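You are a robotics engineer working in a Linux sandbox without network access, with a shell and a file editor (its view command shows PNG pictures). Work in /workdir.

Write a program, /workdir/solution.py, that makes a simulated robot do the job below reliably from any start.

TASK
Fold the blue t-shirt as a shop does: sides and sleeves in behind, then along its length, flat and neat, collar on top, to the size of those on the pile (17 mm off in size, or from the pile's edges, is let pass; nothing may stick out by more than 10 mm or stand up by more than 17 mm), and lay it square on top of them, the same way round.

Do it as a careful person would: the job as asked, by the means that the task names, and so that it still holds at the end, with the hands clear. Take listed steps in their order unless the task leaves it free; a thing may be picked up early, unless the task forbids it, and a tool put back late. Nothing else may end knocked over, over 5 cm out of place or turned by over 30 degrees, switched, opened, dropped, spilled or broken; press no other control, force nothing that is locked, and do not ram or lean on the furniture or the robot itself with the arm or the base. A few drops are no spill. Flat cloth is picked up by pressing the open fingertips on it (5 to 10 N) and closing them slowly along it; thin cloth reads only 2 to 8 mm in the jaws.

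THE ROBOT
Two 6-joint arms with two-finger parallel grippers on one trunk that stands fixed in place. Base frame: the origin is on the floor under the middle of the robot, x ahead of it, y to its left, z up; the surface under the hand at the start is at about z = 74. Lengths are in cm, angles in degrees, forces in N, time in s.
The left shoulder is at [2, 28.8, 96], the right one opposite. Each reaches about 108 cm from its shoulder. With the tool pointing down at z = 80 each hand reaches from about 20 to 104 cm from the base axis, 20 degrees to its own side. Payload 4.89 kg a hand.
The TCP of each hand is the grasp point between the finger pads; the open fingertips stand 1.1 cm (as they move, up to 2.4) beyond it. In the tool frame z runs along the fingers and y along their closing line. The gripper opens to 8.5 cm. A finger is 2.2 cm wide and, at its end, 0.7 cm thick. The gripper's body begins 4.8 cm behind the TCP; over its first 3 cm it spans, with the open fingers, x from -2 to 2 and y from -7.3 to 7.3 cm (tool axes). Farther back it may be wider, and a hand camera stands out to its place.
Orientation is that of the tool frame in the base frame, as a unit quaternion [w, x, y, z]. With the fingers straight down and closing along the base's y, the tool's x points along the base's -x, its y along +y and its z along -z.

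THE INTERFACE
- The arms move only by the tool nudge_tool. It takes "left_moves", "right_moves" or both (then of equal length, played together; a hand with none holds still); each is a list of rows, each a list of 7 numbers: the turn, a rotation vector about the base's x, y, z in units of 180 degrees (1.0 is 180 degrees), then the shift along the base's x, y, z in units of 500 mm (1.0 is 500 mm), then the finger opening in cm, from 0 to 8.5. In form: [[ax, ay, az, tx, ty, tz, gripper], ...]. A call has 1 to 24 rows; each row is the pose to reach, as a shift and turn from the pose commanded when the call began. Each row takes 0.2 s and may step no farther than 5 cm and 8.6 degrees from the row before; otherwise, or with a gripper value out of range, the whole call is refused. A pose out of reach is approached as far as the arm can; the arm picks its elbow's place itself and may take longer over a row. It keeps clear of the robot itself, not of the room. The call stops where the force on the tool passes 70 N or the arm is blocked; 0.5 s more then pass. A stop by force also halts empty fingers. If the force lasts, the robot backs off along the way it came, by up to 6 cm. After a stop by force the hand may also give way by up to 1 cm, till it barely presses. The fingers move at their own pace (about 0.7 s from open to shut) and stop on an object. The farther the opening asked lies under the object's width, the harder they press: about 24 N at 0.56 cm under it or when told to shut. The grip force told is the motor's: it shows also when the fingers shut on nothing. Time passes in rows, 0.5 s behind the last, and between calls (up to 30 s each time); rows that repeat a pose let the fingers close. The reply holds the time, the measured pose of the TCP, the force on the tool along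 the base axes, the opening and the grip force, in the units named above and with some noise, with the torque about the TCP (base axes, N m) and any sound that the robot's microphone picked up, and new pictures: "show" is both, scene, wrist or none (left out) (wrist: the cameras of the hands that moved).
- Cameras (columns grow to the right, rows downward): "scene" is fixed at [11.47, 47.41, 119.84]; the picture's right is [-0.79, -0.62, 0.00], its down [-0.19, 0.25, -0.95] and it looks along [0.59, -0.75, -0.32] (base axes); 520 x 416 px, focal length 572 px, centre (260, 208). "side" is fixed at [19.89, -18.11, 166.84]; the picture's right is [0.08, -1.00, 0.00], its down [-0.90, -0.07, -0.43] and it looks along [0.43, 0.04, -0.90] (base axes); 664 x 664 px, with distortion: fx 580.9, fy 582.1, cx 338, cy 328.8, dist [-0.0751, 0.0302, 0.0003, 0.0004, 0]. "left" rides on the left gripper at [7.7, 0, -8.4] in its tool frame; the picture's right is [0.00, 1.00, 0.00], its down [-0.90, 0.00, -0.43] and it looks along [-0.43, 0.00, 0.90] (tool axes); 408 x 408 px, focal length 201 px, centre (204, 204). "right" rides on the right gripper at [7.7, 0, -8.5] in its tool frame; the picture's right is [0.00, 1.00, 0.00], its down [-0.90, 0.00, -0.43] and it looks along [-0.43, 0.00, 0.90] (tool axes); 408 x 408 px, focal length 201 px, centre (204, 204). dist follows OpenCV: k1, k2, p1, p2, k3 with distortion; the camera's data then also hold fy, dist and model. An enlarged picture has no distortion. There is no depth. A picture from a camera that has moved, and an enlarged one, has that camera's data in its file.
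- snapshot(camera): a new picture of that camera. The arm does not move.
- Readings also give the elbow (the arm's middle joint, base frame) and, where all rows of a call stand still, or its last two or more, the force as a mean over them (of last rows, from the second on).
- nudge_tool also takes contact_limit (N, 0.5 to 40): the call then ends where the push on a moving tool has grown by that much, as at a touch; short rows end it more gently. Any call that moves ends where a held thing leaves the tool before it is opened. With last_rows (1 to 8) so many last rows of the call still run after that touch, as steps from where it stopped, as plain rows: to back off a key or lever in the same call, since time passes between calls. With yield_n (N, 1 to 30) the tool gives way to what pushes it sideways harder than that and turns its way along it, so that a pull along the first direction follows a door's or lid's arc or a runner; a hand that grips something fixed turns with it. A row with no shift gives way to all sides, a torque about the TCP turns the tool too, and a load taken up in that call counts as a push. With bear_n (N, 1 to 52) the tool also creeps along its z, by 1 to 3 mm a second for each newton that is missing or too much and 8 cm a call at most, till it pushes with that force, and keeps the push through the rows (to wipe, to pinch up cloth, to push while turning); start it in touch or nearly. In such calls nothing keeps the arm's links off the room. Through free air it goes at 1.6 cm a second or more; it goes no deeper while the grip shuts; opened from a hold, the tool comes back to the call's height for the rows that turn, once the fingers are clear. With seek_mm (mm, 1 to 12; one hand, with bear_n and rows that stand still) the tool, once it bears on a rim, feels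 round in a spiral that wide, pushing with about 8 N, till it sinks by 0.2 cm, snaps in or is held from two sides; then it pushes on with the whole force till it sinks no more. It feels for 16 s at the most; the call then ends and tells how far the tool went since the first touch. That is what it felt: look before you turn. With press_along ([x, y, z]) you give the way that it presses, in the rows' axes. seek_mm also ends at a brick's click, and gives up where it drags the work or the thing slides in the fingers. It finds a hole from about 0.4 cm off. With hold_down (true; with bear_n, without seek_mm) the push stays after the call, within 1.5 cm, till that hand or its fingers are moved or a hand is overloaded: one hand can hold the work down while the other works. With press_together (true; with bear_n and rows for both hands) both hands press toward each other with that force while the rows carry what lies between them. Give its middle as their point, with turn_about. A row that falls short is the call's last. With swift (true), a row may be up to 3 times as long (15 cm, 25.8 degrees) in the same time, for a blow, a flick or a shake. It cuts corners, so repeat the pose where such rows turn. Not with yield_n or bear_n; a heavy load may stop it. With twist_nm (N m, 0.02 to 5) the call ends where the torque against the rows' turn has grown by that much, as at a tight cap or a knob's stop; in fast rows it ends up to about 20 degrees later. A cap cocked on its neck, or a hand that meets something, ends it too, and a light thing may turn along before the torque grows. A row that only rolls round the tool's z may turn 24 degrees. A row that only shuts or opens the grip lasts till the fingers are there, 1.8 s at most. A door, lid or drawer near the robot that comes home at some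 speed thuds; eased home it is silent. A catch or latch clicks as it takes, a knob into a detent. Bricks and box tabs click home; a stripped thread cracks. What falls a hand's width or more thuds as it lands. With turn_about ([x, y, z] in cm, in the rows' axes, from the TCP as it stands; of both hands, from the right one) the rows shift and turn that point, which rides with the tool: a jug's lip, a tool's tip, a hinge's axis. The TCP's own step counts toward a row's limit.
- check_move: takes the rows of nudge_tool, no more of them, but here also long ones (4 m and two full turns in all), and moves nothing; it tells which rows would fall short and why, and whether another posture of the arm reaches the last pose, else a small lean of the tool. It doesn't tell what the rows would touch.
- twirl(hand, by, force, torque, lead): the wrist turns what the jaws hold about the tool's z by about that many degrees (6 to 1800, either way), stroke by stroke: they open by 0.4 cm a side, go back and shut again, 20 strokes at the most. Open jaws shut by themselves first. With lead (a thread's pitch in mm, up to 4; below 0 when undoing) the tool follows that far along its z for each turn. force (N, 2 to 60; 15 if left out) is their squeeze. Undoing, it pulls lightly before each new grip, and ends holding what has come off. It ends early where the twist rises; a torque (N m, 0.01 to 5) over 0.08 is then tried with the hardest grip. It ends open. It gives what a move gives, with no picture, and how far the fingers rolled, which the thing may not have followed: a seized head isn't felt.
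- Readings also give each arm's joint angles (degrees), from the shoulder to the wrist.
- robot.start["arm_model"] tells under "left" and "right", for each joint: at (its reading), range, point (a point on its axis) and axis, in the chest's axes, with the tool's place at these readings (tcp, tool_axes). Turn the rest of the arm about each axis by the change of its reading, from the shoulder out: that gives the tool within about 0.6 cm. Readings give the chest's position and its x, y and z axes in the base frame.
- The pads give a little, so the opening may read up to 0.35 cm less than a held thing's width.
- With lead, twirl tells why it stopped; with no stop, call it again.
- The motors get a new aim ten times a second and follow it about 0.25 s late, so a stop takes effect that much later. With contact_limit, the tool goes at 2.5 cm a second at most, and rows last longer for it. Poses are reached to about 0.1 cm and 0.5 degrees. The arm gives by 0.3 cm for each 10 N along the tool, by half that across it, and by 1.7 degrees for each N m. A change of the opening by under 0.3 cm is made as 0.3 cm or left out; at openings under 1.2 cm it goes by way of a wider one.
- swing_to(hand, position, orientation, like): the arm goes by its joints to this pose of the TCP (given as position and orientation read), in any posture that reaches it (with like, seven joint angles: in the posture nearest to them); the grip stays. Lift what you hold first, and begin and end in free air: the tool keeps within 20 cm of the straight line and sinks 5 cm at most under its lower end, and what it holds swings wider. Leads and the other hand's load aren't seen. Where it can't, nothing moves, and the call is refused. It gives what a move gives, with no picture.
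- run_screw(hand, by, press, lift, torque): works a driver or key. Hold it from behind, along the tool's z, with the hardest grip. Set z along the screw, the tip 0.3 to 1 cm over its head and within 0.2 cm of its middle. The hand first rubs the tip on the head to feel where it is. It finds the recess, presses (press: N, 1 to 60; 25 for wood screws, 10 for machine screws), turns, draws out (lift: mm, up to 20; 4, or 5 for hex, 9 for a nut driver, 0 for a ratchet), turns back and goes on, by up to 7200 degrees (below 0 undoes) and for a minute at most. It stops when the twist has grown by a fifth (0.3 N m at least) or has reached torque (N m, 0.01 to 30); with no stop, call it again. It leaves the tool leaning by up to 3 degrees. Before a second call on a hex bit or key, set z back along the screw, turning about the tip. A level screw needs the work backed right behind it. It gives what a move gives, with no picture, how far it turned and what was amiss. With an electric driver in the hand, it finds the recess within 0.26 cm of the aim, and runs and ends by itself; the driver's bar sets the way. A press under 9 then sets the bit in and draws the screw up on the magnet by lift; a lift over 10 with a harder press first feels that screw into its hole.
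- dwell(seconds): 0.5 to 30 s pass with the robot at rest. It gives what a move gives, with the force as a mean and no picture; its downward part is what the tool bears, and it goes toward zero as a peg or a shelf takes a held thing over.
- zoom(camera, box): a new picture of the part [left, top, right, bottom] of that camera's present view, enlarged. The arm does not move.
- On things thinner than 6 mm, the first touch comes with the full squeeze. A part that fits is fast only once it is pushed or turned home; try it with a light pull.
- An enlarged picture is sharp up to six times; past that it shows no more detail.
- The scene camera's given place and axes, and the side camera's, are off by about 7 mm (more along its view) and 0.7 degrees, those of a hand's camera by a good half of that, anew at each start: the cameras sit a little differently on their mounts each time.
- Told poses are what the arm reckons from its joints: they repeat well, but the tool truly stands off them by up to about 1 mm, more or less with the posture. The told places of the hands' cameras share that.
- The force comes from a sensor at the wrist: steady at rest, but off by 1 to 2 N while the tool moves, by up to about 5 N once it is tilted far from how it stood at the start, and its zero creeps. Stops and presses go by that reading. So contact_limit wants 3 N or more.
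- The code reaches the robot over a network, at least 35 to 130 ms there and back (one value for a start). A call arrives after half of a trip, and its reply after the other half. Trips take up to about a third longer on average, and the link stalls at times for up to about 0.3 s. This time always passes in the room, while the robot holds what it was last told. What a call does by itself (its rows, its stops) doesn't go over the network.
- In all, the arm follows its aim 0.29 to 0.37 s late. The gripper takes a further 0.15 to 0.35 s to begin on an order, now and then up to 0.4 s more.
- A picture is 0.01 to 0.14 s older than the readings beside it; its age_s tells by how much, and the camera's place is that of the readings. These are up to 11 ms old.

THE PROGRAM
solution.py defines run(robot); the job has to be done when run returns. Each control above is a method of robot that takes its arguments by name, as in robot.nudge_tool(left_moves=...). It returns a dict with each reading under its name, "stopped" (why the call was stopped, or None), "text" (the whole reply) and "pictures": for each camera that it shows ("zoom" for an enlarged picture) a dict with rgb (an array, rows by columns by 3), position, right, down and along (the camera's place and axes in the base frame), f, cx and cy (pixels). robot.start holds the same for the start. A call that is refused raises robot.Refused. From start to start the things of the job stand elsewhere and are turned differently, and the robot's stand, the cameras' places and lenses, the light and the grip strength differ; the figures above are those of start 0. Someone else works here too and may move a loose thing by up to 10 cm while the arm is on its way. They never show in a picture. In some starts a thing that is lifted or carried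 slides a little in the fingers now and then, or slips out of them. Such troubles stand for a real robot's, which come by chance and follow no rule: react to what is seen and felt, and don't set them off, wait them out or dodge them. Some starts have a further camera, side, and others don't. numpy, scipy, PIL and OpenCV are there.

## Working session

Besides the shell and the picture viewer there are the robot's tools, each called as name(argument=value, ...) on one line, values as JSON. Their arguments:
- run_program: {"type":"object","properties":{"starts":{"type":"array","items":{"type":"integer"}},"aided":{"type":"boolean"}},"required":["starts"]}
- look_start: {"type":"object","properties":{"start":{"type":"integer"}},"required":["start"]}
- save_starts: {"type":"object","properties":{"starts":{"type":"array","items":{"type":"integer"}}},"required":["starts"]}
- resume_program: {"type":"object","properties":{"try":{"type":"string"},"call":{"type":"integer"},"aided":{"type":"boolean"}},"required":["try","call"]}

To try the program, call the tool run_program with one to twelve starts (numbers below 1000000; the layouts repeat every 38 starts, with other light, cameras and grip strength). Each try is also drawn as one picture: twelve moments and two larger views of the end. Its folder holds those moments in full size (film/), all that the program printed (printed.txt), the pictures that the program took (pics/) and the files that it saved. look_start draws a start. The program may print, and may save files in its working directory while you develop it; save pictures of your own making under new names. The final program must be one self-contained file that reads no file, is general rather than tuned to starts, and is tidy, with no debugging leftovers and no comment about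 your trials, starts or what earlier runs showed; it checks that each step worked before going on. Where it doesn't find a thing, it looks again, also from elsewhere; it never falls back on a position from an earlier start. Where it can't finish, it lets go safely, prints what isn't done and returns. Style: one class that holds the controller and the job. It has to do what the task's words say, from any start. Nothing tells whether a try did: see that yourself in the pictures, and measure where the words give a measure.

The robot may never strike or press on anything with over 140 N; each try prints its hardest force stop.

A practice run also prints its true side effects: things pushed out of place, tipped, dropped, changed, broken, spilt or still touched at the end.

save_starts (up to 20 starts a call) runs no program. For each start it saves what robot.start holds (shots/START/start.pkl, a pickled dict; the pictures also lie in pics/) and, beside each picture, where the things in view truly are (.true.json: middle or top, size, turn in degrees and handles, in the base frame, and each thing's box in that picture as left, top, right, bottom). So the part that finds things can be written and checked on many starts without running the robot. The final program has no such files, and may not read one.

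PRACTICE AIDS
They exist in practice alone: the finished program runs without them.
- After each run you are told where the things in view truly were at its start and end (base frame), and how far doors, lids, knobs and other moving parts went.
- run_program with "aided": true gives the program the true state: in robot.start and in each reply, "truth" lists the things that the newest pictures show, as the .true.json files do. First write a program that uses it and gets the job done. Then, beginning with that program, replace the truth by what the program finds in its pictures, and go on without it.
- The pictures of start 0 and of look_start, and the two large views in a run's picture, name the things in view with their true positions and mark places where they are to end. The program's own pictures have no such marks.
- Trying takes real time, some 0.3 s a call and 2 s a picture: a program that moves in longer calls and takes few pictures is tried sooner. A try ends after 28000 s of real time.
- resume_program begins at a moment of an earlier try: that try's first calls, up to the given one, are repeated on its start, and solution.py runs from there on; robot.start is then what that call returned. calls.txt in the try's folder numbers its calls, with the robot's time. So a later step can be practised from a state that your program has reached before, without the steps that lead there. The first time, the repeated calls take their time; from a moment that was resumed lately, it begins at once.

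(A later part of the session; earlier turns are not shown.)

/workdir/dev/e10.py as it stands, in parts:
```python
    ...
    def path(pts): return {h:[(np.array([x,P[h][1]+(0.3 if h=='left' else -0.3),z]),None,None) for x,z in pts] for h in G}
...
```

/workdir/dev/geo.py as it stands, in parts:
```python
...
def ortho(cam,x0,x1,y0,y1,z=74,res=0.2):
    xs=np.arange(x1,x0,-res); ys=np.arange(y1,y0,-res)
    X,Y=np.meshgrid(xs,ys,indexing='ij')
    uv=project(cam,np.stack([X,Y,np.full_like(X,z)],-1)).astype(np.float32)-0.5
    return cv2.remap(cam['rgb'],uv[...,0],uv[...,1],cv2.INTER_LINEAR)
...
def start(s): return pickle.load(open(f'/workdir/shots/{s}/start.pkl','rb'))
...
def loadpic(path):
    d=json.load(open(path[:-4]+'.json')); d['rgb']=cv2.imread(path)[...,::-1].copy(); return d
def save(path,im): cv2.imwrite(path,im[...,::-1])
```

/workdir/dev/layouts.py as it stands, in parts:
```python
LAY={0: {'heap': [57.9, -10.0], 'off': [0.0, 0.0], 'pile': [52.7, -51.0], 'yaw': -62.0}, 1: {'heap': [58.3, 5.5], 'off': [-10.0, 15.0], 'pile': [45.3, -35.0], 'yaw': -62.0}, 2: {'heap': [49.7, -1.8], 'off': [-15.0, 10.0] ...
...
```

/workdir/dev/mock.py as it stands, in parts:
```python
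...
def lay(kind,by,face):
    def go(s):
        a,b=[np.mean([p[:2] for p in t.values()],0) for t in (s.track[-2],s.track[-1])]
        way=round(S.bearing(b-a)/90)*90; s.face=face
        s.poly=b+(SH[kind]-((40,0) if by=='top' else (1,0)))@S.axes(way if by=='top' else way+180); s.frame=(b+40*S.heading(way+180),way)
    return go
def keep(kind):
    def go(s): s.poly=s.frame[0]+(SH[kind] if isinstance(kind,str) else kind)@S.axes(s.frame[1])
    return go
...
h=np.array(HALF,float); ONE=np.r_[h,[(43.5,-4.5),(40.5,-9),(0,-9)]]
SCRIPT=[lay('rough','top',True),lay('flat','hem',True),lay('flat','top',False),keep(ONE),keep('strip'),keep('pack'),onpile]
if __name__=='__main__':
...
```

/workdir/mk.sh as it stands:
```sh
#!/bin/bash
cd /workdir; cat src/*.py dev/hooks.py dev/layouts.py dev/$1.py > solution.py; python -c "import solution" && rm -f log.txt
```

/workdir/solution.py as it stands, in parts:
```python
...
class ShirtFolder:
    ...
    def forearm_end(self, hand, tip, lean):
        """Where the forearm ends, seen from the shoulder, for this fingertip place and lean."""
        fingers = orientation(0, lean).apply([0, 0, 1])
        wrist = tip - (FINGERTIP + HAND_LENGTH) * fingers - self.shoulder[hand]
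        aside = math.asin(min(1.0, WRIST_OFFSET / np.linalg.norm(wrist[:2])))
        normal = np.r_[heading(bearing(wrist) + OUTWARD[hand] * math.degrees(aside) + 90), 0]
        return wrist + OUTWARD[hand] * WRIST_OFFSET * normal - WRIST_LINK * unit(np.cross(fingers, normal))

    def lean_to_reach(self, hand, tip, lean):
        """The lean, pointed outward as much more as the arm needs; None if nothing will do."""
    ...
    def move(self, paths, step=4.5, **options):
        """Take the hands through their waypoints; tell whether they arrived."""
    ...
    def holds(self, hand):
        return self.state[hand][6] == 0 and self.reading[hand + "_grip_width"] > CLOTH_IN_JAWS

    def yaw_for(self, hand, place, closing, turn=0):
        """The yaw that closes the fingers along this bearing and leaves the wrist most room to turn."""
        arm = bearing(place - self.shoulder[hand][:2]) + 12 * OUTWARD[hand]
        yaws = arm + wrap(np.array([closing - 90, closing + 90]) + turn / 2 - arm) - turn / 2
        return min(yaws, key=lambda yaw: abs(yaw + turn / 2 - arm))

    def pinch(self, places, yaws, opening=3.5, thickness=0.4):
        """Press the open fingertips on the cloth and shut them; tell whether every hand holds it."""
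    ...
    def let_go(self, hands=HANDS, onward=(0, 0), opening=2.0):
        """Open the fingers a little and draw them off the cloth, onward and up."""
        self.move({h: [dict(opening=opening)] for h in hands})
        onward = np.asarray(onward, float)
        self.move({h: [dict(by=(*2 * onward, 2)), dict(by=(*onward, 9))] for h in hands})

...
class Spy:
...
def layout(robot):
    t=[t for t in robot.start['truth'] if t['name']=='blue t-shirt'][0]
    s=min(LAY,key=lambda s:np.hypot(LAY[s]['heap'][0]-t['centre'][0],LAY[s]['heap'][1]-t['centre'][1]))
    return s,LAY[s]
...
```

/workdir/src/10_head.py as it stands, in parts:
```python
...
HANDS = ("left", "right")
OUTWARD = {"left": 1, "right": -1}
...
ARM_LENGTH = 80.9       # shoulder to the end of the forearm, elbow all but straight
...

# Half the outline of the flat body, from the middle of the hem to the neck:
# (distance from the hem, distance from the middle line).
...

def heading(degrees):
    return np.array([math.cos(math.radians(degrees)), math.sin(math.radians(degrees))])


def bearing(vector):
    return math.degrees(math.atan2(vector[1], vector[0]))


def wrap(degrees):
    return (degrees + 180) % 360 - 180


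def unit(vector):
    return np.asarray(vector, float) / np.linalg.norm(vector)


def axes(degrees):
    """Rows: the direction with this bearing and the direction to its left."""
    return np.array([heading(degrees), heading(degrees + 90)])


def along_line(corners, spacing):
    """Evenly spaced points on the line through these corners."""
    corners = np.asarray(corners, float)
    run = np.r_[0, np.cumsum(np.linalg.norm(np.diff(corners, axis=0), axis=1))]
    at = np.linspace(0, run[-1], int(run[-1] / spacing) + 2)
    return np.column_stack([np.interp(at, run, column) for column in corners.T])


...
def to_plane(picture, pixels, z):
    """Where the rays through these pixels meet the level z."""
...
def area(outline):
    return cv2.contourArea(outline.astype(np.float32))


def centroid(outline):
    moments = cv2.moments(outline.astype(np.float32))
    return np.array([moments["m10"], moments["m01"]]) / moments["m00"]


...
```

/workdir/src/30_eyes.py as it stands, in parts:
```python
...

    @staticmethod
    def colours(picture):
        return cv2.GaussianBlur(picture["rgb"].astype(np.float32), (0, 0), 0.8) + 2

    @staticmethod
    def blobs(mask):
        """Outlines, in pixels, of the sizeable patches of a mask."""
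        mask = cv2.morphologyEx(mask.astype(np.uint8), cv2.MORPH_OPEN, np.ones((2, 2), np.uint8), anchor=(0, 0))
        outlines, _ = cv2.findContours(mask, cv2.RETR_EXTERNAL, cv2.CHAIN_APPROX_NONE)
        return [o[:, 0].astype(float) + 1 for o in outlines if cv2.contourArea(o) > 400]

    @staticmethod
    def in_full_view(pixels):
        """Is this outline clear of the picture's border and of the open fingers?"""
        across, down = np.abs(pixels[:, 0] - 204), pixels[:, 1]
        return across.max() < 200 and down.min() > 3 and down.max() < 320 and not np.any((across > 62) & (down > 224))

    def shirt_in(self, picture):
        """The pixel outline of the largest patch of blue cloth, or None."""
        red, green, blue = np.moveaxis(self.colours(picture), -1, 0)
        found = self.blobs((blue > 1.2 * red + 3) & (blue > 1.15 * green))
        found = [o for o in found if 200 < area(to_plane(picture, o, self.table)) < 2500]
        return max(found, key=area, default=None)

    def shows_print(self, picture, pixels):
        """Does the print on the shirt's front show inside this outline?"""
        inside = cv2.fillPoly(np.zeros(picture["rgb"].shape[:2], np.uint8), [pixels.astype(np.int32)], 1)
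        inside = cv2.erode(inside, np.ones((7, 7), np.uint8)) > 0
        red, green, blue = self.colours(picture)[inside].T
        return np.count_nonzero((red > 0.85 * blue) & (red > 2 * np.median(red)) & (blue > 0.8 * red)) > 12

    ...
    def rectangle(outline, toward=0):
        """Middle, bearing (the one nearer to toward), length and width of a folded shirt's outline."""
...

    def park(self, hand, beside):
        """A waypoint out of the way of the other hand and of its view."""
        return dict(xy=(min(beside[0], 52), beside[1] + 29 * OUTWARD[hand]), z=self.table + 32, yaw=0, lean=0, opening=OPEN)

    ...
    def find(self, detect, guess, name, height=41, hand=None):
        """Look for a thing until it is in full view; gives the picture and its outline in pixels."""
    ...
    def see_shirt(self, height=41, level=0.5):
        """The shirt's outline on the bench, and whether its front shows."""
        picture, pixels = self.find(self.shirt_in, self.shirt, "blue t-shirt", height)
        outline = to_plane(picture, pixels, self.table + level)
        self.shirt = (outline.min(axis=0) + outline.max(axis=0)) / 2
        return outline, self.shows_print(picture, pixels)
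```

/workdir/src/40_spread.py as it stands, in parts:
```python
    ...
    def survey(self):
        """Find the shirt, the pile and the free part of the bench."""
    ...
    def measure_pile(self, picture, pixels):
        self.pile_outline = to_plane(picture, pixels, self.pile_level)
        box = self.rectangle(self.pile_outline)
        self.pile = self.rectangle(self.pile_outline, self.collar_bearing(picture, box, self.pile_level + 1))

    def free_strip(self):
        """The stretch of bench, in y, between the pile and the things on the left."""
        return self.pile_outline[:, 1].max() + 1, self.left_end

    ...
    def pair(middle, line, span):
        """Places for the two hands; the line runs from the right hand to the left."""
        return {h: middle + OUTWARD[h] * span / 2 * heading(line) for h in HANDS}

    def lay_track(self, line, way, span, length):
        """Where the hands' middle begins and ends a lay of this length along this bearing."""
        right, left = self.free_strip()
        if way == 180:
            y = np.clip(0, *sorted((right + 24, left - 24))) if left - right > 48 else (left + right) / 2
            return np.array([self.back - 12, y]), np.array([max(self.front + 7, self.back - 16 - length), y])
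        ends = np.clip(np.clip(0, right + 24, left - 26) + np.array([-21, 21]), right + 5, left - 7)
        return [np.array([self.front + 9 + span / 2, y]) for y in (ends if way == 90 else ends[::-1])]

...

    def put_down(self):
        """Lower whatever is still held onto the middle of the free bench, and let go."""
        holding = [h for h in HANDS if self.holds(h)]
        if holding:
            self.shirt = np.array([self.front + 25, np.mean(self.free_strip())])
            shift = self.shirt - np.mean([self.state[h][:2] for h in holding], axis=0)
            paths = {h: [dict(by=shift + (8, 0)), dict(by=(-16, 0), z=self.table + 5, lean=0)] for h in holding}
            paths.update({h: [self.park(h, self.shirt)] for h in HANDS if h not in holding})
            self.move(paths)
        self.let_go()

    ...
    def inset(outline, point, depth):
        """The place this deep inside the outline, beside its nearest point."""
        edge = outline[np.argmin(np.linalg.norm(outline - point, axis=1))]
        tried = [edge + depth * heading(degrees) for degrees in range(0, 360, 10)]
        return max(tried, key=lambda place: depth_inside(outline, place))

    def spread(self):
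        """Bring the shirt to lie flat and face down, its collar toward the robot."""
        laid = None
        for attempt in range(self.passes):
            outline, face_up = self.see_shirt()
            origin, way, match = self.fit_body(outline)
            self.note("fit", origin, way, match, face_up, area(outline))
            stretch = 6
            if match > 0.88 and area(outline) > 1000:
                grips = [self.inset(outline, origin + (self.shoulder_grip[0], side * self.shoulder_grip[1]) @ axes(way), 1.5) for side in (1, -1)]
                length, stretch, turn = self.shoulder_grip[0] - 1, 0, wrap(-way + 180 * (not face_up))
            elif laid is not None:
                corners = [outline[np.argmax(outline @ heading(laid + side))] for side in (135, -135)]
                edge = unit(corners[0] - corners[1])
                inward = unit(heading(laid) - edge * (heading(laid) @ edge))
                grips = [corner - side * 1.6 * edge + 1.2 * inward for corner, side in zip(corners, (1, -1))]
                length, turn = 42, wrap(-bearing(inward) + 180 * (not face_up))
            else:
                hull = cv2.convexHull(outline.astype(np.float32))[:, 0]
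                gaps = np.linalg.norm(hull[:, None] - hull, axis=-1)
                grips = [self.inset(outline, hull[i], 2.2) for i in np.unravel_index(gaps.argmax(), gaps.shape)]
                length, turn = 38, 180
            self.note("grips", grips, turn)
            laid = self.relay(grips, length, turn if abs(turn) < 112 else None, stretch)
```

```bash
cd /workdir; wc -l dev/e*.py; grep -l -i "sleeve" dev/e*.py; cat dev/e5.py | head -70; python - <<'E'
import sys; sys.path[:0]=['/workdir','/workdir/dev']
import os; os.chdir('/tmp')
from solution import *; from geo import *
class Rb: start=start(0)
f=ShirtFolder(Rb)
for z in (74.4,79,100,119):
    print(z,[ (d,round(float(np.linalg.norm(l)))) if (l:=f.lean_to_reach('left',np.array([2+d*.8,28.8-d*.6,z]),(0,0))) is not None else (d,None) for d in (88,90,92,94,96,98,100,102,104,106)])
E
```

```text
   10 dev/e1.py
   13 dev/e10.py
   12 dev/e11.py
   31 dev/e2.py
   60 dev/e3.py
   23 dev/e4.py
   33 dev/e5.py
   17 dev/e6.py
   20 dev/e7.py
   15 dev/e8.py
   17 dev/e9.py
  251 total
def run(robot):
    b=B(robot); yc=9.1
    G={'left':np.array([20.4,yc+6.8,76.8]),'right':np.array([20.4,yc-6.8,76.8])}; Y={'left':-90,'right':90}
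    b.move('above',**{h:[(G[h]+[4,0,12],down(Y[h]),3.0)] for h in G})
    for tl in range(0,40,5):
        sh=np.array([2.4*np.sin(np.radians(tl)),0,-2.4*(1-np.cos(np.radians(tl)))])
        if b.ok(**{h:(G[h]+sh+[-0.3,0,-0.3],down(Y[h],tl,180),3.0) for h in G}): break
    say('tilt',tl)
    b.move('above',**{h:[(G[h]+sh+[0,0,6],down(Y[h],tl,180),None),(G[h]+sh+[0,0,1.5*np.sin(np.radians(tl))],None,None)] for h in G})
    b.pinch(show='wrist')
    seq={}
    for h in G:
        p0=b.pos[h]; seq[h]=[]
        for a in np.linspace(0,np.pi,17)[1:]:
            f=(1-np.cos(a))/2
            seq[h].append((np.array([p0[0]+(58.3-p0[0])*f,p0[1],76.6+1.8*f+14*np.sin(a)]),down(Y[h],tl*(1-f),180),0))
    b.rows(seq,'fold',show='both')
    b.move('open',**{h:(None,None,2.0) for h in G})
    b.move('up',**{h:[(b.pos[h]+[1.5,0,2],None,None),(b.pos[h]+[2,0,12],None,None)] for h in G})
    b.move('look',left=((44,14,105),down(0),8.5),right=((61,-6,92),None,4.5),show='both')
    b.move('away',left=((42,34,100),down(-60,30,-60),8.5),right=[((61.4,yc,86),None,4.5),((61.4,yc,77.2),None,4.5)])
    b.pinch(['right'],f=9,show='wrist')
    p0=b.pos['right'].copy()
    b.move('lift',step=3,right=[(p0+[-3,0,10],None,None),(p0+[-10,0,19],None,None),(p0+[-18,0,30],None,None)],left=(None,None,None),show='both')
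    c=np.array([54.2,-45.6,0]); d=dirv(2); near=c-d*11.45
    b.move('carry',right=[((44,-18,107),down(0),None),(at(near+d*0.5,107),down(-88),None)],left=((45,-5,100),down(-90,40,-90),None),hold=3,show='both')
    seq=[(at(near+d*0.5,z),b.rot['right'],0) for z in (105,103,101.5)]
    for a in np.linspace(np.pi/2,0.07,12)[1:]:
        seq.append((at(near+d*(0.5+20*np.cos(a)),78.2+2.45+20.5*np.sin(a)),b.rot['right'],0))
    b.rows({'right':seq,'left':[(b.pos['left'],b.rot['left'],8.5)]},'lay',show='both')
    b.move('open',right=(None,None,2.5))
    p0=b.pos['right']
    b.move('up',right=[(p0+d*1.5+[0,0,2],None,None),(p0+d*2+[0,0,12],None,None),((50,-43,105),down(0),8.5)],left=(None,None,None),show='both')
74.4 [(88, 5), (90, 9), (92, 13), (94, 18), (96, 24), (98, 30), (100, 37), (102, 47), (104, None), (106, None)]
79 [(88, 5), (90, 10), (92, 14), (94, 19), (96, 24), (98, 29), (100, 36), (102, 44), (104, None), (106, None)]
100 [(88, 15), (90, 19), (92, 23), (94, 28), (96, 32), (98, 37), (100, 43), (102, 50), (104, 60), (106, None)]
119 [(88, 32), (90, 36), (92, 40), (94, 44), (96, 49), (98, 55), (100, 62), (102, None), (104, None), (106, None)]
```

```bash
cd /workdir; cat dev/e4.py; cat dev/e10.py; cat dev/e11.py; python - <<'E'
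import sys; sys.path[:0]=['/workdir/dev']
from layouts import LAY
import collections
print(sorted(collections.Counter(tuple(v['off']) for k,v in LAY.items() if k<38).items()))
print({k:(v['off'],v['pile'],v['yaw']+90) for k,v in LAY.items() if k in (14,21,23,27,28,30,37,9)})
E
```

```text
def sidefold(b,yf,sgn,pts):
    """pts: hand -> (x, edge y); sgn: +1 if the flap moves toward +y"""
    G={h:np.array([x,y+sgn*0.7,76.7]) for h,(x,y) in pts.items()}
    b.move('above',**{h:[(G[h]+[0,0,8],down(0),3.0),(G[h],None,None)] for h in G})
    b.pinch(show='wrist')
    seq={}
    for h,(x,y) in pts.items():
        r=abs(y-yf)-2.2; p0=b.pos[h]; seq[h]=[]
        for a in np.linspace(0,np.pi,11)[1:]:
            f=(1-np.cos(a))/2
            yy=p0[1]+(yf+sgn*(r-0.5)-p0[1])*f
            seq[h].append((np.array([x,yy,76.6+1.2*f+0.8*r*np.sin(a)]),b.rot[h],0))
    b.rows(seq,'fold',show='both')
    b.move('open',**{h:(None,None,2.0) for h in G})
    b.move('up',**{h:[(b.pos[h]+[0,sgn*1.5,2],None,None),(b.pos[h]+[0,sgn*2,12],None,None)] for h in G},show='scene')
def run(robot):
    b=B(robot)
    b.move('ready',left=((47,0,92),down(0),3),right=((24,-8,92),down(0),3))
    sidefold(b,-0.1,1,{'left':(47.7,-11.3),'right':(21.6,-6.1)})
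    b.move('look',left=((40,9,108),down(0),8.5),right=((24,-12,100),None,None),show='wrist')
    b.move('ready',left=((48,24,92),down(0),3),right=((24,20,92),down(0),3))
    sidefold(b,18.3,-1,{'left':(48.7,27.6),'right':(22.2,24.3)})
    b.move('look',left=((40,9,108),down(0),8.5),right=((24,-12,100),None,None),show='both')
def run(robot):
    b=B(robot); yc=9.5
    G={'left':np.array([51.5,yc+7,77.6]),'right':np.array([51.5,yc-7,77.6])}; Y={'left':-90,'right':90}
    b.move('above',**{h:[(G[h]+[0,0,14],down(Y[h]),4.5),(G[h]+[0,0,5],None,None),(G[h],None,None)] for h in G},show='wrist')
    b.pinch(f=8,show='wrist')
    P={h:b.pos[h].copy() for h in G}
    if min(b.last[h+'_grip_width'] for h in G)<0.1: return
    def path(pts): return {h:[(np.array([x,P[h][1]+(0.3 if h=='left' else -0.3),z]),None,None) for x,z in pts] for h in G}
    b.move('lift',step=3.5,show='both',**path([(52,84),(56,93),(58,101),(50,102),(34,102)]),hold=2)
    b.move('lay',step=3,show='both',**path([(34,100),(38,95),(44,88),(51,81),(57,78.2)]))
    b.move('open',**{h:(None,None,3.5) for h in G})
    b.move('up',**{h:[(b.pos[h]+[1.0,0,2],None,None),(b.pos[h]+[2,0,12],None,None)] for h in G})
    b.move('look',left=((44,9,100),down(0),8.5),right=((44,-20,90),down(90,35,90),8.5),show='both')
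def run(robot):
    b=B(robot)
    G=np.array([48.0,0.9,77.8])
    b.move('above',left=((45,30,100),None,None),right=[(G+[0,-10,14],down(0),6),(G+[0,0,6],None,None),(G,None,None)],show='wrist')
    b.pinch(['right'],f=8,show='wrist')
    if b.last['right_grip_width']<0.1: return
    p=b.pos['right'].copy()
    b.move('drag',step=3,right=[(p+[0,-3,3],None,None),((53.5,-20,86),down(2,20,-90),None),((54,-33,86),None,None)],show='both')
    b.move('drag',step=3,right=[((54,-42,85.5),None,None),((54.2,-51,83),None,None),((54.2,-54,81.8),None,None)],left=(None,None,None),show='both')
    b.move('open',right=(None,None,4))
    p=b.pos['right'].copy()
    b.move('up',right=[(p+[0,0,3],None,None),(p+[0,2,12],None,None),((50,-43,103),down(0),8.5)],left=(None,None,None),show='both')
[((-15.0, -5.0), 2), ((-15.0, 10.0), 2), ((-15.0, 15.0), 1), ((-10.0, 5.0), 2), ((-10.0, 10.0), 4), ((-10.0, 15.0), 4), ((-5.0, 5.0), 1), ((-5.0, 15.0), 3), ((0.0, 0.0), 2), ((0.0, 10.0), 5), ((0.0, 15.0), 3), ((5.0, -25.0), 1), ((5.0, 5.0), 2), ((10.0, 0.0), 1), ((10.0, 10.0), 2), ((15.0, 5.0), 1), ((15.0, 15.0), 2)]
{9: ([15.0, 5.0], [74.0, -38.9], 17.0), 14: ([0.0, 0.0], [51.8, -51.2], -21.0), 21: ([5.0, -25.0], [58.1, -71.7], -24.0), 23: ([15.0, 15.0], [78.0, -35.7], -22.0), 27: ([10.0, 0.0], [67.7, -53.5], 32.0), 28: ([10.0, 10.0], [77.0, -39.2], -21.0), 30: ([-10.0, 5.0], [55.1, -45.8], -31.0), 37: ([15.0, 15.0], [69.5, -39.7], 16.0)}
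```

```bash
cd /workdir; python - <<'E'
p='src/30_eyes.py'; s=open(p).read()
a=s.index('    @staticmethod\n    def fit_body'); b=s.index('    def park')
s=s[:a]+'''    @staticmethod
    def fit(pattern, outline, origin, way):
        """Shift and turn a pattern of points onto an outline; gives origin, bearing and the share that lies on it."""
        points = along_line(np.r_[outline, outline[:1]], 0.2)
        tree = cKDTree(points)
        for slack in np.linspace(4, 1, 25):
            gaps, nearest = tree.query(origin + pattern @ axes(way))
            weights = 1 / (1 + (gaps / slack) ** 2) ** 2
            mean = [np.average(p, axis=0, weights=weights) for p in (pattern, points[nearest])]
            spread = (weights * (pattern - mean[0]).T) @ (points[nearest] - mean[1])
            way = math.degrees(math.atan2(spread[0, 1] - spread[1, 0], np.trace(spread)))
            origin = mean[1] - mean[0] @ axes(way)
        return origin, way, np.mean(1 / (1 + (gaps / 1.5) ** 4))

    @staticmethod
    def hem_in(outline, expected):
        """The corners of the edge that looks most like the hem: straight, wide and square to the sides."""
        tree = cKDTree(along_line(np.r_[outline, outline[:1]], 0.3))
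        best, found = 0, None
        for way in range(0, 360, 5):
            left, right = (outline[np.argmax(outline @ heading(way + side))] for side in (-45, 45))
            width, inward = np.linalg.norm(left - right), heading(bearing(left - right) - 90)
            if 15 < width < 2 * HALF_WIDTH + 3:
                gaps, _ = tree.query(along_line([left + 18 * inward, left, right, right + 18 * inward], 1))
                score = np.mean(1 / (1 + (gaps / 1.5) ** 2)) + width / 80 - 0.15 * inward @ expected
                if score > best:
                    best, found = score, (left, right, inward)
        return found

'''+s[b:]
open(p,'w').write(s)

p='src/10_head.py'; s=open(p).read()
a=s.index('# Half the outline'); b=s.index('def heading')
s=s[:a]+'''# The flat shirt, in its own frame: u from the hem toward the collar, v from the middle line.
LENGTH = 43.5
HALF_WIDTH = 15.2
ARMPIT = 25.7
SHOULDER_LINE = [(39, 12), (40.5, 9.5), (43.5, 4.5), (42.7, 0)]


'''+s[b:]
s=s.rstrip('\n')+'''


def body_pattern(sides=(1, -1)):
    """Points on the flat shirt's neck, and on its shoulder and seam at these sides."""
    top = along_line(SHOULDER_LINE, 0.8)
    half = np.r_[along_line([(6, HALF_WIDTH), (20, HALF_WIDTH)], 1), top]
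    return np.concatenate([(half if side in sides else top[top[:, 1] < 7]) * (1, side) for side in (1, -1)])


'''
open(p,'w').write(s)

p='src/40_spread.py'; s=open(p).read()
a=s.index('    def lay_track')
s=s[:a]+'''    def lay_track(self, way):
        """Where the hands' middle begins and ends a lay along this bearing."""
        right, left = self.free_strip()
        if way == 0:
            y = np.clip(0, right + 24, left - 24) if left - right > 48 else (left + right) / 2
            end = np.clip(self.front + LENGTH, 64.5, 86)
            return np.array([end - 43, y]), np.array([end, y])
        ends = np.clip(np.clip(0, right + 24, left - 26) + np.array([-21, 21]), right + 5, left - 7)
        return [np.array([self.front + 24, y]) for y in (ends if way == 90 else ends[::-1])]

    def strain(self, line, way, span):
        """How far the hands would have to lean for such a lay."""
        leans = [self.lean_to_reach(h, np.r_[place, self.table + z], (0, 0))
                 for middle, z in zip(self.lay_track(way), (LENGTH, 1))
                 for h, place in self.pair(middle, line, span).items()]
        return max(180 if lean is None else np.linalg.norm(lean) for lean in leans)

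    def carry(self, waypoints, **options):
        """Take both hands through these waypoints; tell whether they arrived and still hold the cloth."""
        arrived = self.move({h: [w[h] for w in waypoints] for h in HANDS}, **options)
        return arrived and all(self.holds(h) for h in HANDS)

    def relay(self, grips, length, turn):
        """Hang the shirt from two places and lay it out again; gives the direction of the lay, or None.

        If the arms can turn the hanging shirt by the given angle, it is laid away from the robot.
        Otherwise it is laid sideways, from where it can be taken up either way round.
        """
        first, span = bearing(grips[0] - grips[1]), np.linalg.norm(grips[0] - grips[1])
        sideways = abs(turn) > 112
        if abs(wrap(first + (0 if sideways else turn) - 90)) > 90:
            grips, first = grips[::-1], first + 180
        first = 90 + wrap(first - 90)
        line, way = 90, 0
        if sideways:
            line, way = min(((a, b) for a in (0, 180) for b in (90, -90)),
                            key=lambda c: max(25, self.strain(*c, span + 4)) + abs(c[0] - first) / 20)
        places = dict(zip(HANDS, grips))
        yaws = {h: self.yaw_for(h, places[h], first + 90, line - first) for h in HANDS}
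        if not self.pinch(places, yaws):
            self.let_go()
            return None

        def waypoint(at, height, now=line, **more):
            return {h: dict(xy=place, z=self.table + height, yaw=yaws[h] + now - first, **more)
                    for h, place in self.pair(at, now, span).items()}

        middle = (grips[0] + grips[1]) / 2
        above = (middle + self.shirt) / 2
        held = self.carry([waypoint(middle, 6, first), waypoint(above, 24, first)])
        if held:
            span = min(span + 7, 33)
            self.carry([waypoint(above, 24, first)], step=0.45, contact_limit=3)
            span = np.linalg.norm((self.state["left"] - self.state["right"])[:2]) - 1.2
            held = all(self.holds(h) for h in HANDS)
        begin, end = self.lay_track(way)
        travel, ahead = np.linalg.norm(end - begin), heading(way)
        hang = [waypoint(above, length, first)]
        hang += [waypoint(above + share * (begin - above), length + 3, first + share * (line - first),
                          lean=-20 * share * ahead * (way == 0)) for share in (0.25, 0.5, 0.75, 1, 1, 1)]
        lay = [waypoint(begin + ahead, length - 1), waypoint(begin + (travel - 9) * ahead, 6.5, lean=0),
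               waypoint(end, 1.3)]
        held = held and self.carry(hang) and self.carry(lay, step=4)
        self.shirt = (begin + end) / 2
        if not held:
            self.put_down()
            return None
        self.let_go(onward=ahead)
        return ahead

'''+s[s.index('    def put_down'):s.index('    def spread')]+'''    def lies_ready(self, outline, face_up):
        """Does the shirt lie flat and face down, collar toward the robot and sleeves out?  Notes its frame."""
        *self.frame, match = self.fit(body_pattern(), outline, centroid(outline) + (23, 0), 180)
        u, v = self.local(outline).T
        self.note("fit", *self.frame, match, face_up, area(outline), u.min(), v[u > 22].max(), v[u > 22].min(), np.ptp(v[u < 5]) if u.min() < 5 else 0)
        return (not face_up and match > 0.93 and abs(wrap(self.frame[1] - 180)) < 12 and -3 < u.min() < 3.5
                and min(v[u > 22].max(), -v[u > 22].min()) > HALF_WIDTH + 4 and np.ptp(v[u < 5]) > 2 * HALF_WIDTH - 3)

    def local(self, points):
        return (points - self.frame[0]) @ axes(self.frame[1]).T

    def placed(self, u, v):
        return self.frame[0] + np.array([u, v]) @ axes(self.frame[1])

    def spread(self):
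        """Hang and lay the shirt until it lies ready to be folded."""
        hem_end = np.zeros(2)
        for _ in range(self.passes):
            outline, face_up = self.see_shirt()
            if self.lies_ready(outline, face_up):
                return True
            hem = self.hem_in(outline, hem_end) if area(outline) > 650 else None
            if hem:
                left, right, inward = hem
                grips = [left + 1.6 * unit(right - left) + 1.2 * inward, right + 1.6 * unit(left - right) + 1.2 * inward]
                ahead = self.relay(grips, 42, wrap(180 * (not face_up) - bearing(inward)))
            else:
                hull = cv2.convexHull(outline.astype(np.float32))[:, 0]
                gaps = np.linalg.norm(hull[:, None] - hull, axis=-1)
                tips = hull[list(np.unravel_index(np.argmax(gaps * (gaps < 32)), gaps.shape))]
                ahead = self.relay([self.inset(outline, tip, 2.2) for tip in tips], 38, 180)
            hem_end = np.zeros(2) if ahead is None else ahead if hem else -ahead
        return False

'''
open(p,'w').write(s)
E
cat > src/50_fold.py <<'E'
    # --------------------------------------------------------------- folding

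    def turn_over(self, grips, goals, yaws, rise, landing, lean=0, **pinch):
        """Pinch the cloth at two places and take it over in an arc to the goals; tell whether it got there."""
        if not self.pinch(grips, yaws, **pinch):
            self.let_go()
            return False
        onward = unit(sum(goals[h] - grips[h] for h in HANDS))
        arc = []
        for angle in np.linspace(0, np.pi, 13)[1:]:
            share = (1 - math.cos(angle)) / 2
            arc.append({h: dict(xy=grips[h] + share * (goals[h] - grips[h]), lean=-lean * angle / np.pi * onward,
                                z=self.table + 0.2 + share * landing
                                + rise * np.linalg.norm(goals[h] - grips[h]) * math.sin(angle)) for h in HANDS})
        held = self.carry(arc)
        self.let_go(onward=0.75 * onward)
        return held

    def fold_side(self, side, half_width):
        """Take the sleeve and the corner of the hem at this side (the sign of v) over onto the back."""
        outline, _ = self.see_shirt()
        *self.frame, match = self.fit(body_pattern(self.open_sides), outline, *self.frame)
        u, v = (self.local(along_line(np.r_[outline, outline[:1]], 0.2)) * (1, side)).T
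        self.note("side", side, *self.frame, match, [[round(f(v[abs(u - a) < 1]), 1) for a in (4, 12, 20, 28, 36)] for f in (min, max)])
        cuff = u[(u > ARMPIT - 4) & (v > v[u > ARMPIT - 4].max() - 1)].mean()
        corner = u[v > HALF_WIDTH - 4].min() + 2
        near = HANDS[int(side > 0) ^ self.swap]
        grips, goals, yaws = {}, {}, {}
        for hand in HANDS:
            at = cuff if hand == near else corner
            edge = np.percentile(v[(abs(u - at) < 1) & (v > 5)], 80)
            line = half_width - 0.45 - self.taper * (hand == near)
            grips[hand] = self.placed(at, side * (edge - 1.2))
            goals[hand] = self.placed(at, side * (2 * line - (edge - 2.95) + 0.5))
            yaws[hand] = self.yaw_for(hand, grips[hand], self.frame[1] + 90)
        self.open_sides = [s for s in self.open_sides if s != side]
        return self.turn_over(grips, goals, yaws, 0.4, 1.2, self.side_lean)

    def see_box(self, toward, level, height=41):
        """The folded shirt's outline and its rectangle: middle, bearing, length and width."""
        outline, _ = self.see_shirt(height, level)
        return outline, self.rectangle(outline, toward)

    def end_grips(self, outline, box, spacing, depth):
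        """Two places this deep inside the end of a folded shirt that is opposite its collar."""
        middle, way, length, _ = box
        u, v = ((along_line(np.r_[outline, outline[:1]], 0.2) - middle) @ axes(way).T).T
        centre = (v[u < 6 - length / 2].max() + v[u < 6 - length / 2].min()) / 2
        sides = {h: centre - OUTWARD[h] * spacing / 2 for h in HANDS}
        return {h: middle + (np.median(u[(abs(v - sides[h]) < 1) & (u < 0)]) + depth, sides[h]) @ axes(way) for h in HANDS}

    @staticmethod
    def side_by_side(way):
        """Yaws that close the fingers along this bearing, with both cameras on the outside."""
        return {h: wrap(2 * way) / 2 - 90 * OUTWARD[h] for h in HANDS}

    def fold_length(self, length):
        """Take the hem over to just short of the collar."""
        outline, box = self.see_box(180, 0.8)
        self.note("strip", *box)
        grips = self.end_grips(outline, box, 12.6, 1.3)
        crease = box[0] + (box[2] / 2 - length + 0.3) * heading(box[1])
        goals = {h: grips[h] + (2 * (crease - grips[h]) @ heading(box[1]) - 1.75) * heading(box[1]) for h in HANDS}
        return self.turn_over(grips, goals, self.side_by_side(box[1]), 0.37, 1.8, self.hem_lean, thickness=0.6)

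    # --------------------------------------------------------------- piling

    def common_lean(self, tips, wish):
        """The lean nearest to the wish with which both arms reach these places and clear the wall."""
        leans = np.stack(np.meshgrid(np.arange(-20, 66, 4), np.arange(-64, 42, 4)), -1).reshape(-1, 2)
        for lean in sorted([wish, *leans], key=lambda lean: np.linalg.norm(lean - wish)):
            ends = {h: self.forearm_end(h, tips[h], lean) for h in HANDS}
            if (max(map(np.linalg.norm, ends.values())) < ARM_LENGTH and np.linalg.norm(lean) < 66
                    and (ends["right"] + self.shoulder["right"])[1] > self.right_wall + 7):
                return lean
        raise RuntimeError("the pile is out of reach")

    def lay_on_pile(self):
        """Hang the folded shirt from its crease and lay it on the pile, collar up."""
        self.measure_pile(*self.find(self.pile_in, self.pile[0], "pile", 25, "right"))
        outline, box = self.see_box(180, 1.3, 28)
        self.note("package", *box, "pile", *self.pile)
        grips = self.end_grips(outline, box, 13.4, 1.5)
        first, span = bearing(grips["left"] - grips["right"]), np.linalg.norm(grips["left"] - grips["right"])
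        middle, way, _, _ = self.pile
        top, hanging = self.pile_level + 1.1, box[2] - 1.5
        yaws = self.side_by_side(way)

        def over_pile(along, height, lean):
            tips = {h: np.r_[place, top + height] for h, place in self.pair(middle + along * heading(way), way + 90, span + 0.5).items()}
            lean = self.common_lean(tips, lean * heading(way))
            return {h: dict(xy=tips[h][:2], z=tips[h][2], yaw=yaws[h], lean=lean) for h in HANDS}

        end = 1.8 - box[2] / 2
        lay = [over_pile(end + 22 - travel, height, lean) for travel, height, lean in (
            (0, hanging + 3, 20), (0, hanging + 1, 20), (3, hanging - 2.5, 20), (9, 11.5, 25), (16, 4.5, 35), (22, 1.6, self.pile_lean))]
        self.note("leans", [w["left"]["lean"] for w in lay])
        if not self.pinch(grips, self.side_by_side(box[1]), 4.5, 1.2):
            self.let_go()
            return False
        inward = heading(box[1])
        lift = [{h: dict(xy=grips[h] + shift * inward, z=self.table + height) for h in HANDS}
                for shift, height in ((0.5, 7.5), (4.5, 16.5), (6.5, 24.5), (8, 29))]
        if not (self.carry(lift, step=3.5) and self.carry([lay[0]] * 4, step=3.5) and self.carry(lay[1:], step=3)):
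            self.put_down()
            return False
        self.let_go(onward=-0.6 * heading(way), opening=3.0)
        self.shirt = middle
        return True

E
cat > dev/x3.py <<'E'
class Dev(ShirtFolder):
    passes=6; swap=0; taper=0.3; side_lean=0; hem_lean=30; pile_lean=40
    def note(self,*a): note(*a)
@guarded
def run(robot):
    f=Dev(Spy(robot)); s,L=layout(robot); k=[0,9,13,3,30,32,2,37,16,7].index(s)
    f.side_lean=[0,35][k%2]
    f.survey(); f.note('bench',f.front,f.back,f.left_end,f.right_wall,L['off'],'pile',*f.pile,f.pile_level,L['pile'],L['yaw']+90)
    if not f.spread(): return
    f.open_sides=[1,-1]
    if not (f.fold_side(1,8.9) and f.fold_side(-1,8.9) and f.fold_length(22.4) and f.lay_on_pile()): return
    o,box=f.see_box(f.pile[1],5.5,28); f.note('final',*box)
E
./mk.sh x3
python - <<'E'
p='/workdir/dev/mock.py'; s=open(p).read()
s=s.replace("SCRIPT=[lay('rough','top',True),lay('flat','hem',True),lay('flat','top',False),keep(ONE)","SCRIPT=[lay('rough','top',False),lay('flat','hem',False),keep(ONE*(1,-1))")
s=s.replace("s.frame=(b+40*S.heading(way+180),way)","s.frame=(b+S.heading(way),way+180)")
open(p,'w').write(s)
E
for s in 0 9 30 32; do python dev/mock.py $s; grep -e '  >' -e Error /tmp/log.txt | cut -c1-200 | tail -n +2; done
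cat > dev/t9.py <<'E'
import sys,re,glob; sys.path[:0]=['/workdir','/workdir/dev']
import os; os.chdir('/tmp')
from solution import *; from geo import *
f=ShirtFolder.__new__(ShirtFolder); f.table=74.; ims=[]
for d in sorted(glob.glob('/workdir/runs/020_start*'))+sorted(glob.glob('/workdir/runs/005_start*')):
    for p in sorted(glob.glob(d+'/pics/*t.png')):
        P=loadpic(p); o=f.shirt_in(P)
        if o is None or not f.in_full_view(o): continue
        o=to_plane(P,o,74.5)
        if area(o)<650: continue
        c=centroid(o); im=ortho(P,c[0]-30,c[0]+30,c[1]-30,c[1]+30,74.5,.4)[:150,:150].copy()
        h=f.hem_in(o,np.zeros(2))
        if h: cv2.line(im,*[tuple(((c+30-q)/.4)[::-1].astype(int).tolist()) for q in h[:2]],(255,0,0),2)
        ims.append(im)
while len(ims)%10: ims.append(ims[0]*0)
save('/workdir/out/a.png',np.vstack([np.hstack(ims[i:i+10]) for i in range(0,len(ims),10)]))
E
python dev/t9.py
```

```text
0 time 121 left 0
  > fit [88.52, -18.97] 145.33 0.23 False 301.7 18.31 19.62 0.36 0.0
  > fit [86.67, -9.12] 175.72 0.55 False 840.42 16.63 16.88 -21.68 0.0
  > fit [77.56, -0.05] 179.85 1.0 False 1340.91 -0.0 21.2 -21.29 30.46
  > side 1.0 [77.58, -0.01] 179.98 1.0 [[-15.3, -15.1, -15.2, -20.9, -16.7], [15.2, 15.1, 15.2, 20.8, 16.8]]
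  > side -1.0 [77.59, -0.15] 179.75 1.0 [[-8.9, -8.9, -9.0, -9.0, -9.1], [15.3, 15.3, 15.3, 20.9, 16.7]]
  > strip [55.72, 0.05] 180.0 42.81 18.04
  > package [45.26, -0.02] 180.0 21.83 17.71 pile [52.72, -51.0] 28.0 22.16 18.17
  > leans [[32.0, -8.0], [24.0, -12.0], [28.0, -8.0], [28.0, -4.0], [32.0, -4.0], [44.0, -4.0]]
  > final [52.63, -51.01] 28.0 22.28 17.94
9 time 121 left 0
  > fit [108.3, -22.86] 142.67 0.22 False 302.3 17.83 19.62 0.47 0.0
  > fit [101.27, -5.27] 175.88 0.55 False 841.1 16.65 16.91 -21.69 0.0
  > fit [87.0, -0.0] 179.96 1.0 False 1343.81 -0.07 21.17 -21.32 30.46
  > side 1.0 [87.03, -0.01] 179.9 1.0 [[-15.1, -15.2, -15.2, -20.9, -16.7], [15.2, 15.2, 15.2, 20.9, 16.7]]
  > side -1.0 [87.02, -0.14] 179.64 1.0 [[-8.9, -8.9, -9.1, -9.1, -9.1], [15.3, 15.3, 15.3, 20.9, 16.6]]
  > strip [65.09, 0.07] 180.0 42.97 18.05
  > package [54.72, 0.01] 180.0 22.0 17.71 pile [74.04, -38.88] 17.0 22.16 18.19
  > leans [[44.0, -20.0], [40.0, -20.0], [40.0, -12.0], [36.0, -4.0], [36.0, 4.0], [40.0, 12.0]]
  > final [73.93, -38.9] 17.0 22.29 17.97
30 time 119 left 0
  > fit [87.78, -21.11] 143.55 0.22 False 301.22 18.33 19.19 0.15 0.0
  > fit [76.98, -5.12] 175.57 0.55 False 840.68 16.6 16.93 -21.62 0.0
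  > fit [67.89, -0.03] 179.85 1.0 False 1340.91 -0.0 21.2 -21.29 30.46
  > side 1.0 [67.91, 0.02] 179.98 1.0 [[-15.3, -15.1, -15.2, -20.9, -16.7], [15.2, 15.1, 15.2, 20.8, 16.8]]
  > side -1.0 [67.92, -0.13] 179.75 1.0 [[-8.9, -8.9, -9.0, -9.0, -9.1], [15.3, 15.3, 15.3, 20.9, 16.7]]
  > strip [46.05, 0.07] 180.0 42.81 18.04
  > package [35.59, 0.0] 180.0 21.83 17.71 pile [55.12, -45.8] -31.0 22.12 18.14
  > leans [[32.0, -48.0], [36.0, -44.0], [32.0, -32.0], [24.0, -16.0], [30.0, -18.03], [34.29, -20.6]]
  > final [54.97, -45.71] -31.0 22.18 17.98
32 time 117 left 0
  > fit [79.56, -32.25] 145.61 0.23 False 302.19 18.44 19.56 0.27 0.0
  > fit [71.68, -13.91] 175.72 0.55 False 840.42 16.63 16.88 -21.68 0.0
  > fit [65.59, -4.84] 179.85 1.0 False 1340.91 -0.0 21.2 -21.29 30.46
  > side 1.0 [65.61, -4.8] 179.98 1.0 [[-15.3, -15.1, -15.2, -20.9, -16.7], [15.2, 15.1, 15.2, 20.8, 16.8]]
  > side -1.0 [65.62, -4.94] 179.75 1.0 [[-8.9, -8.9, -9.0, -9.0, -9.1], [15.3, 15.3, 15.3, 20.9, 16.7]]
  > strip [43.75, -4.74] 180.0 42.81 18.04
  > package [33.29, -4.82] 180.0 21.83 17.71 pile [46.43, -48.9] 1.0 22.14 18.19
  > leans [[28.0, -16.0], [24.0, -16.0], [28.0, -8.0], [28.0, 0.0], [34.99, 0.61], [39.99, 0.7]]
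  > final [46.29, -48.9] 1.0 22.29 18.04
```

View /workdir/out/a.png

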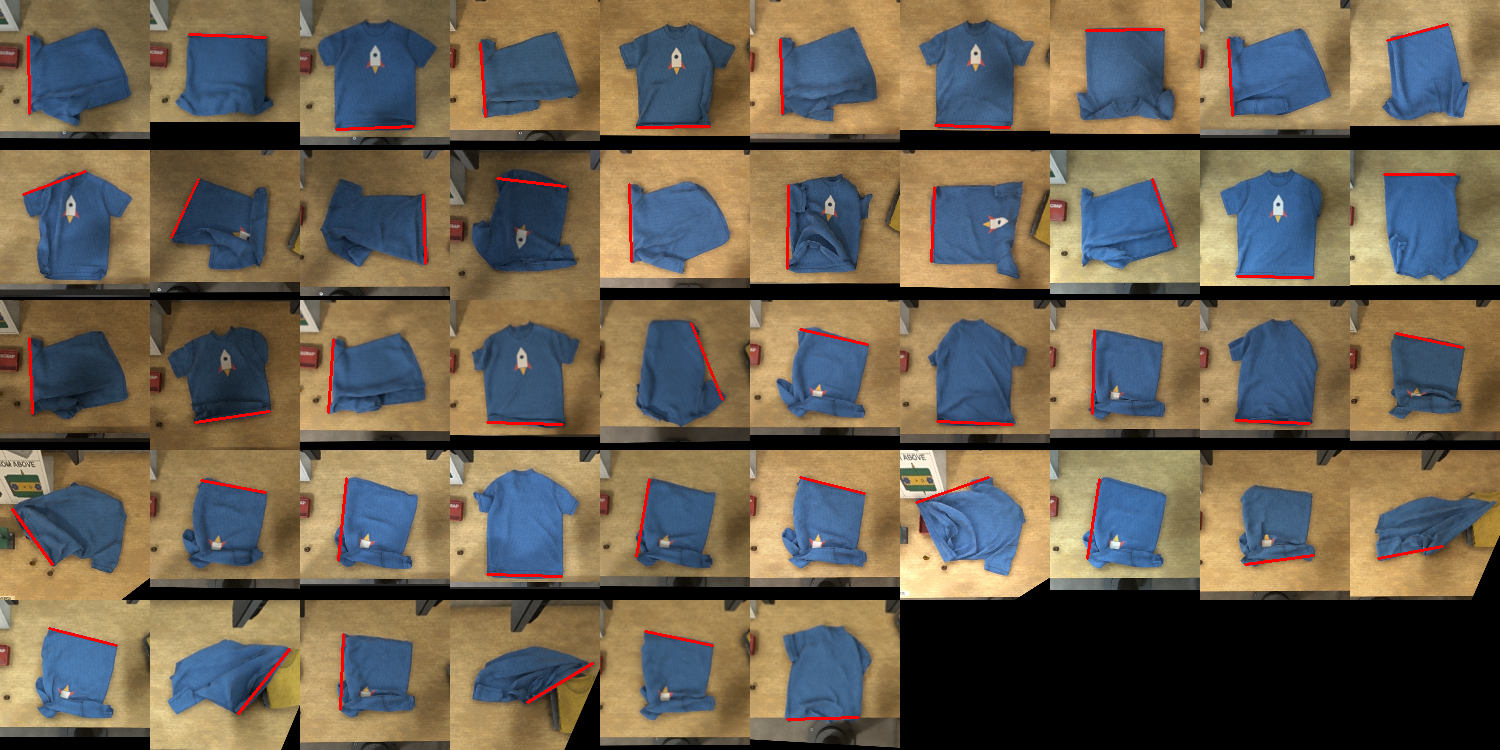

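```bash
cd /workdir; sed -i 's|- 0.15 \* inward @ expected|- 0.3 * inward @ expected|; s|best, found = 0, None|best, found = 0.3, None|' src/30_eyes.py; sed -i 's/passes=6/passes=5/' dev/x3.py; ./mk.sh x3; python dev/mock.py 2
```

```text
2 time 117 left 0
```

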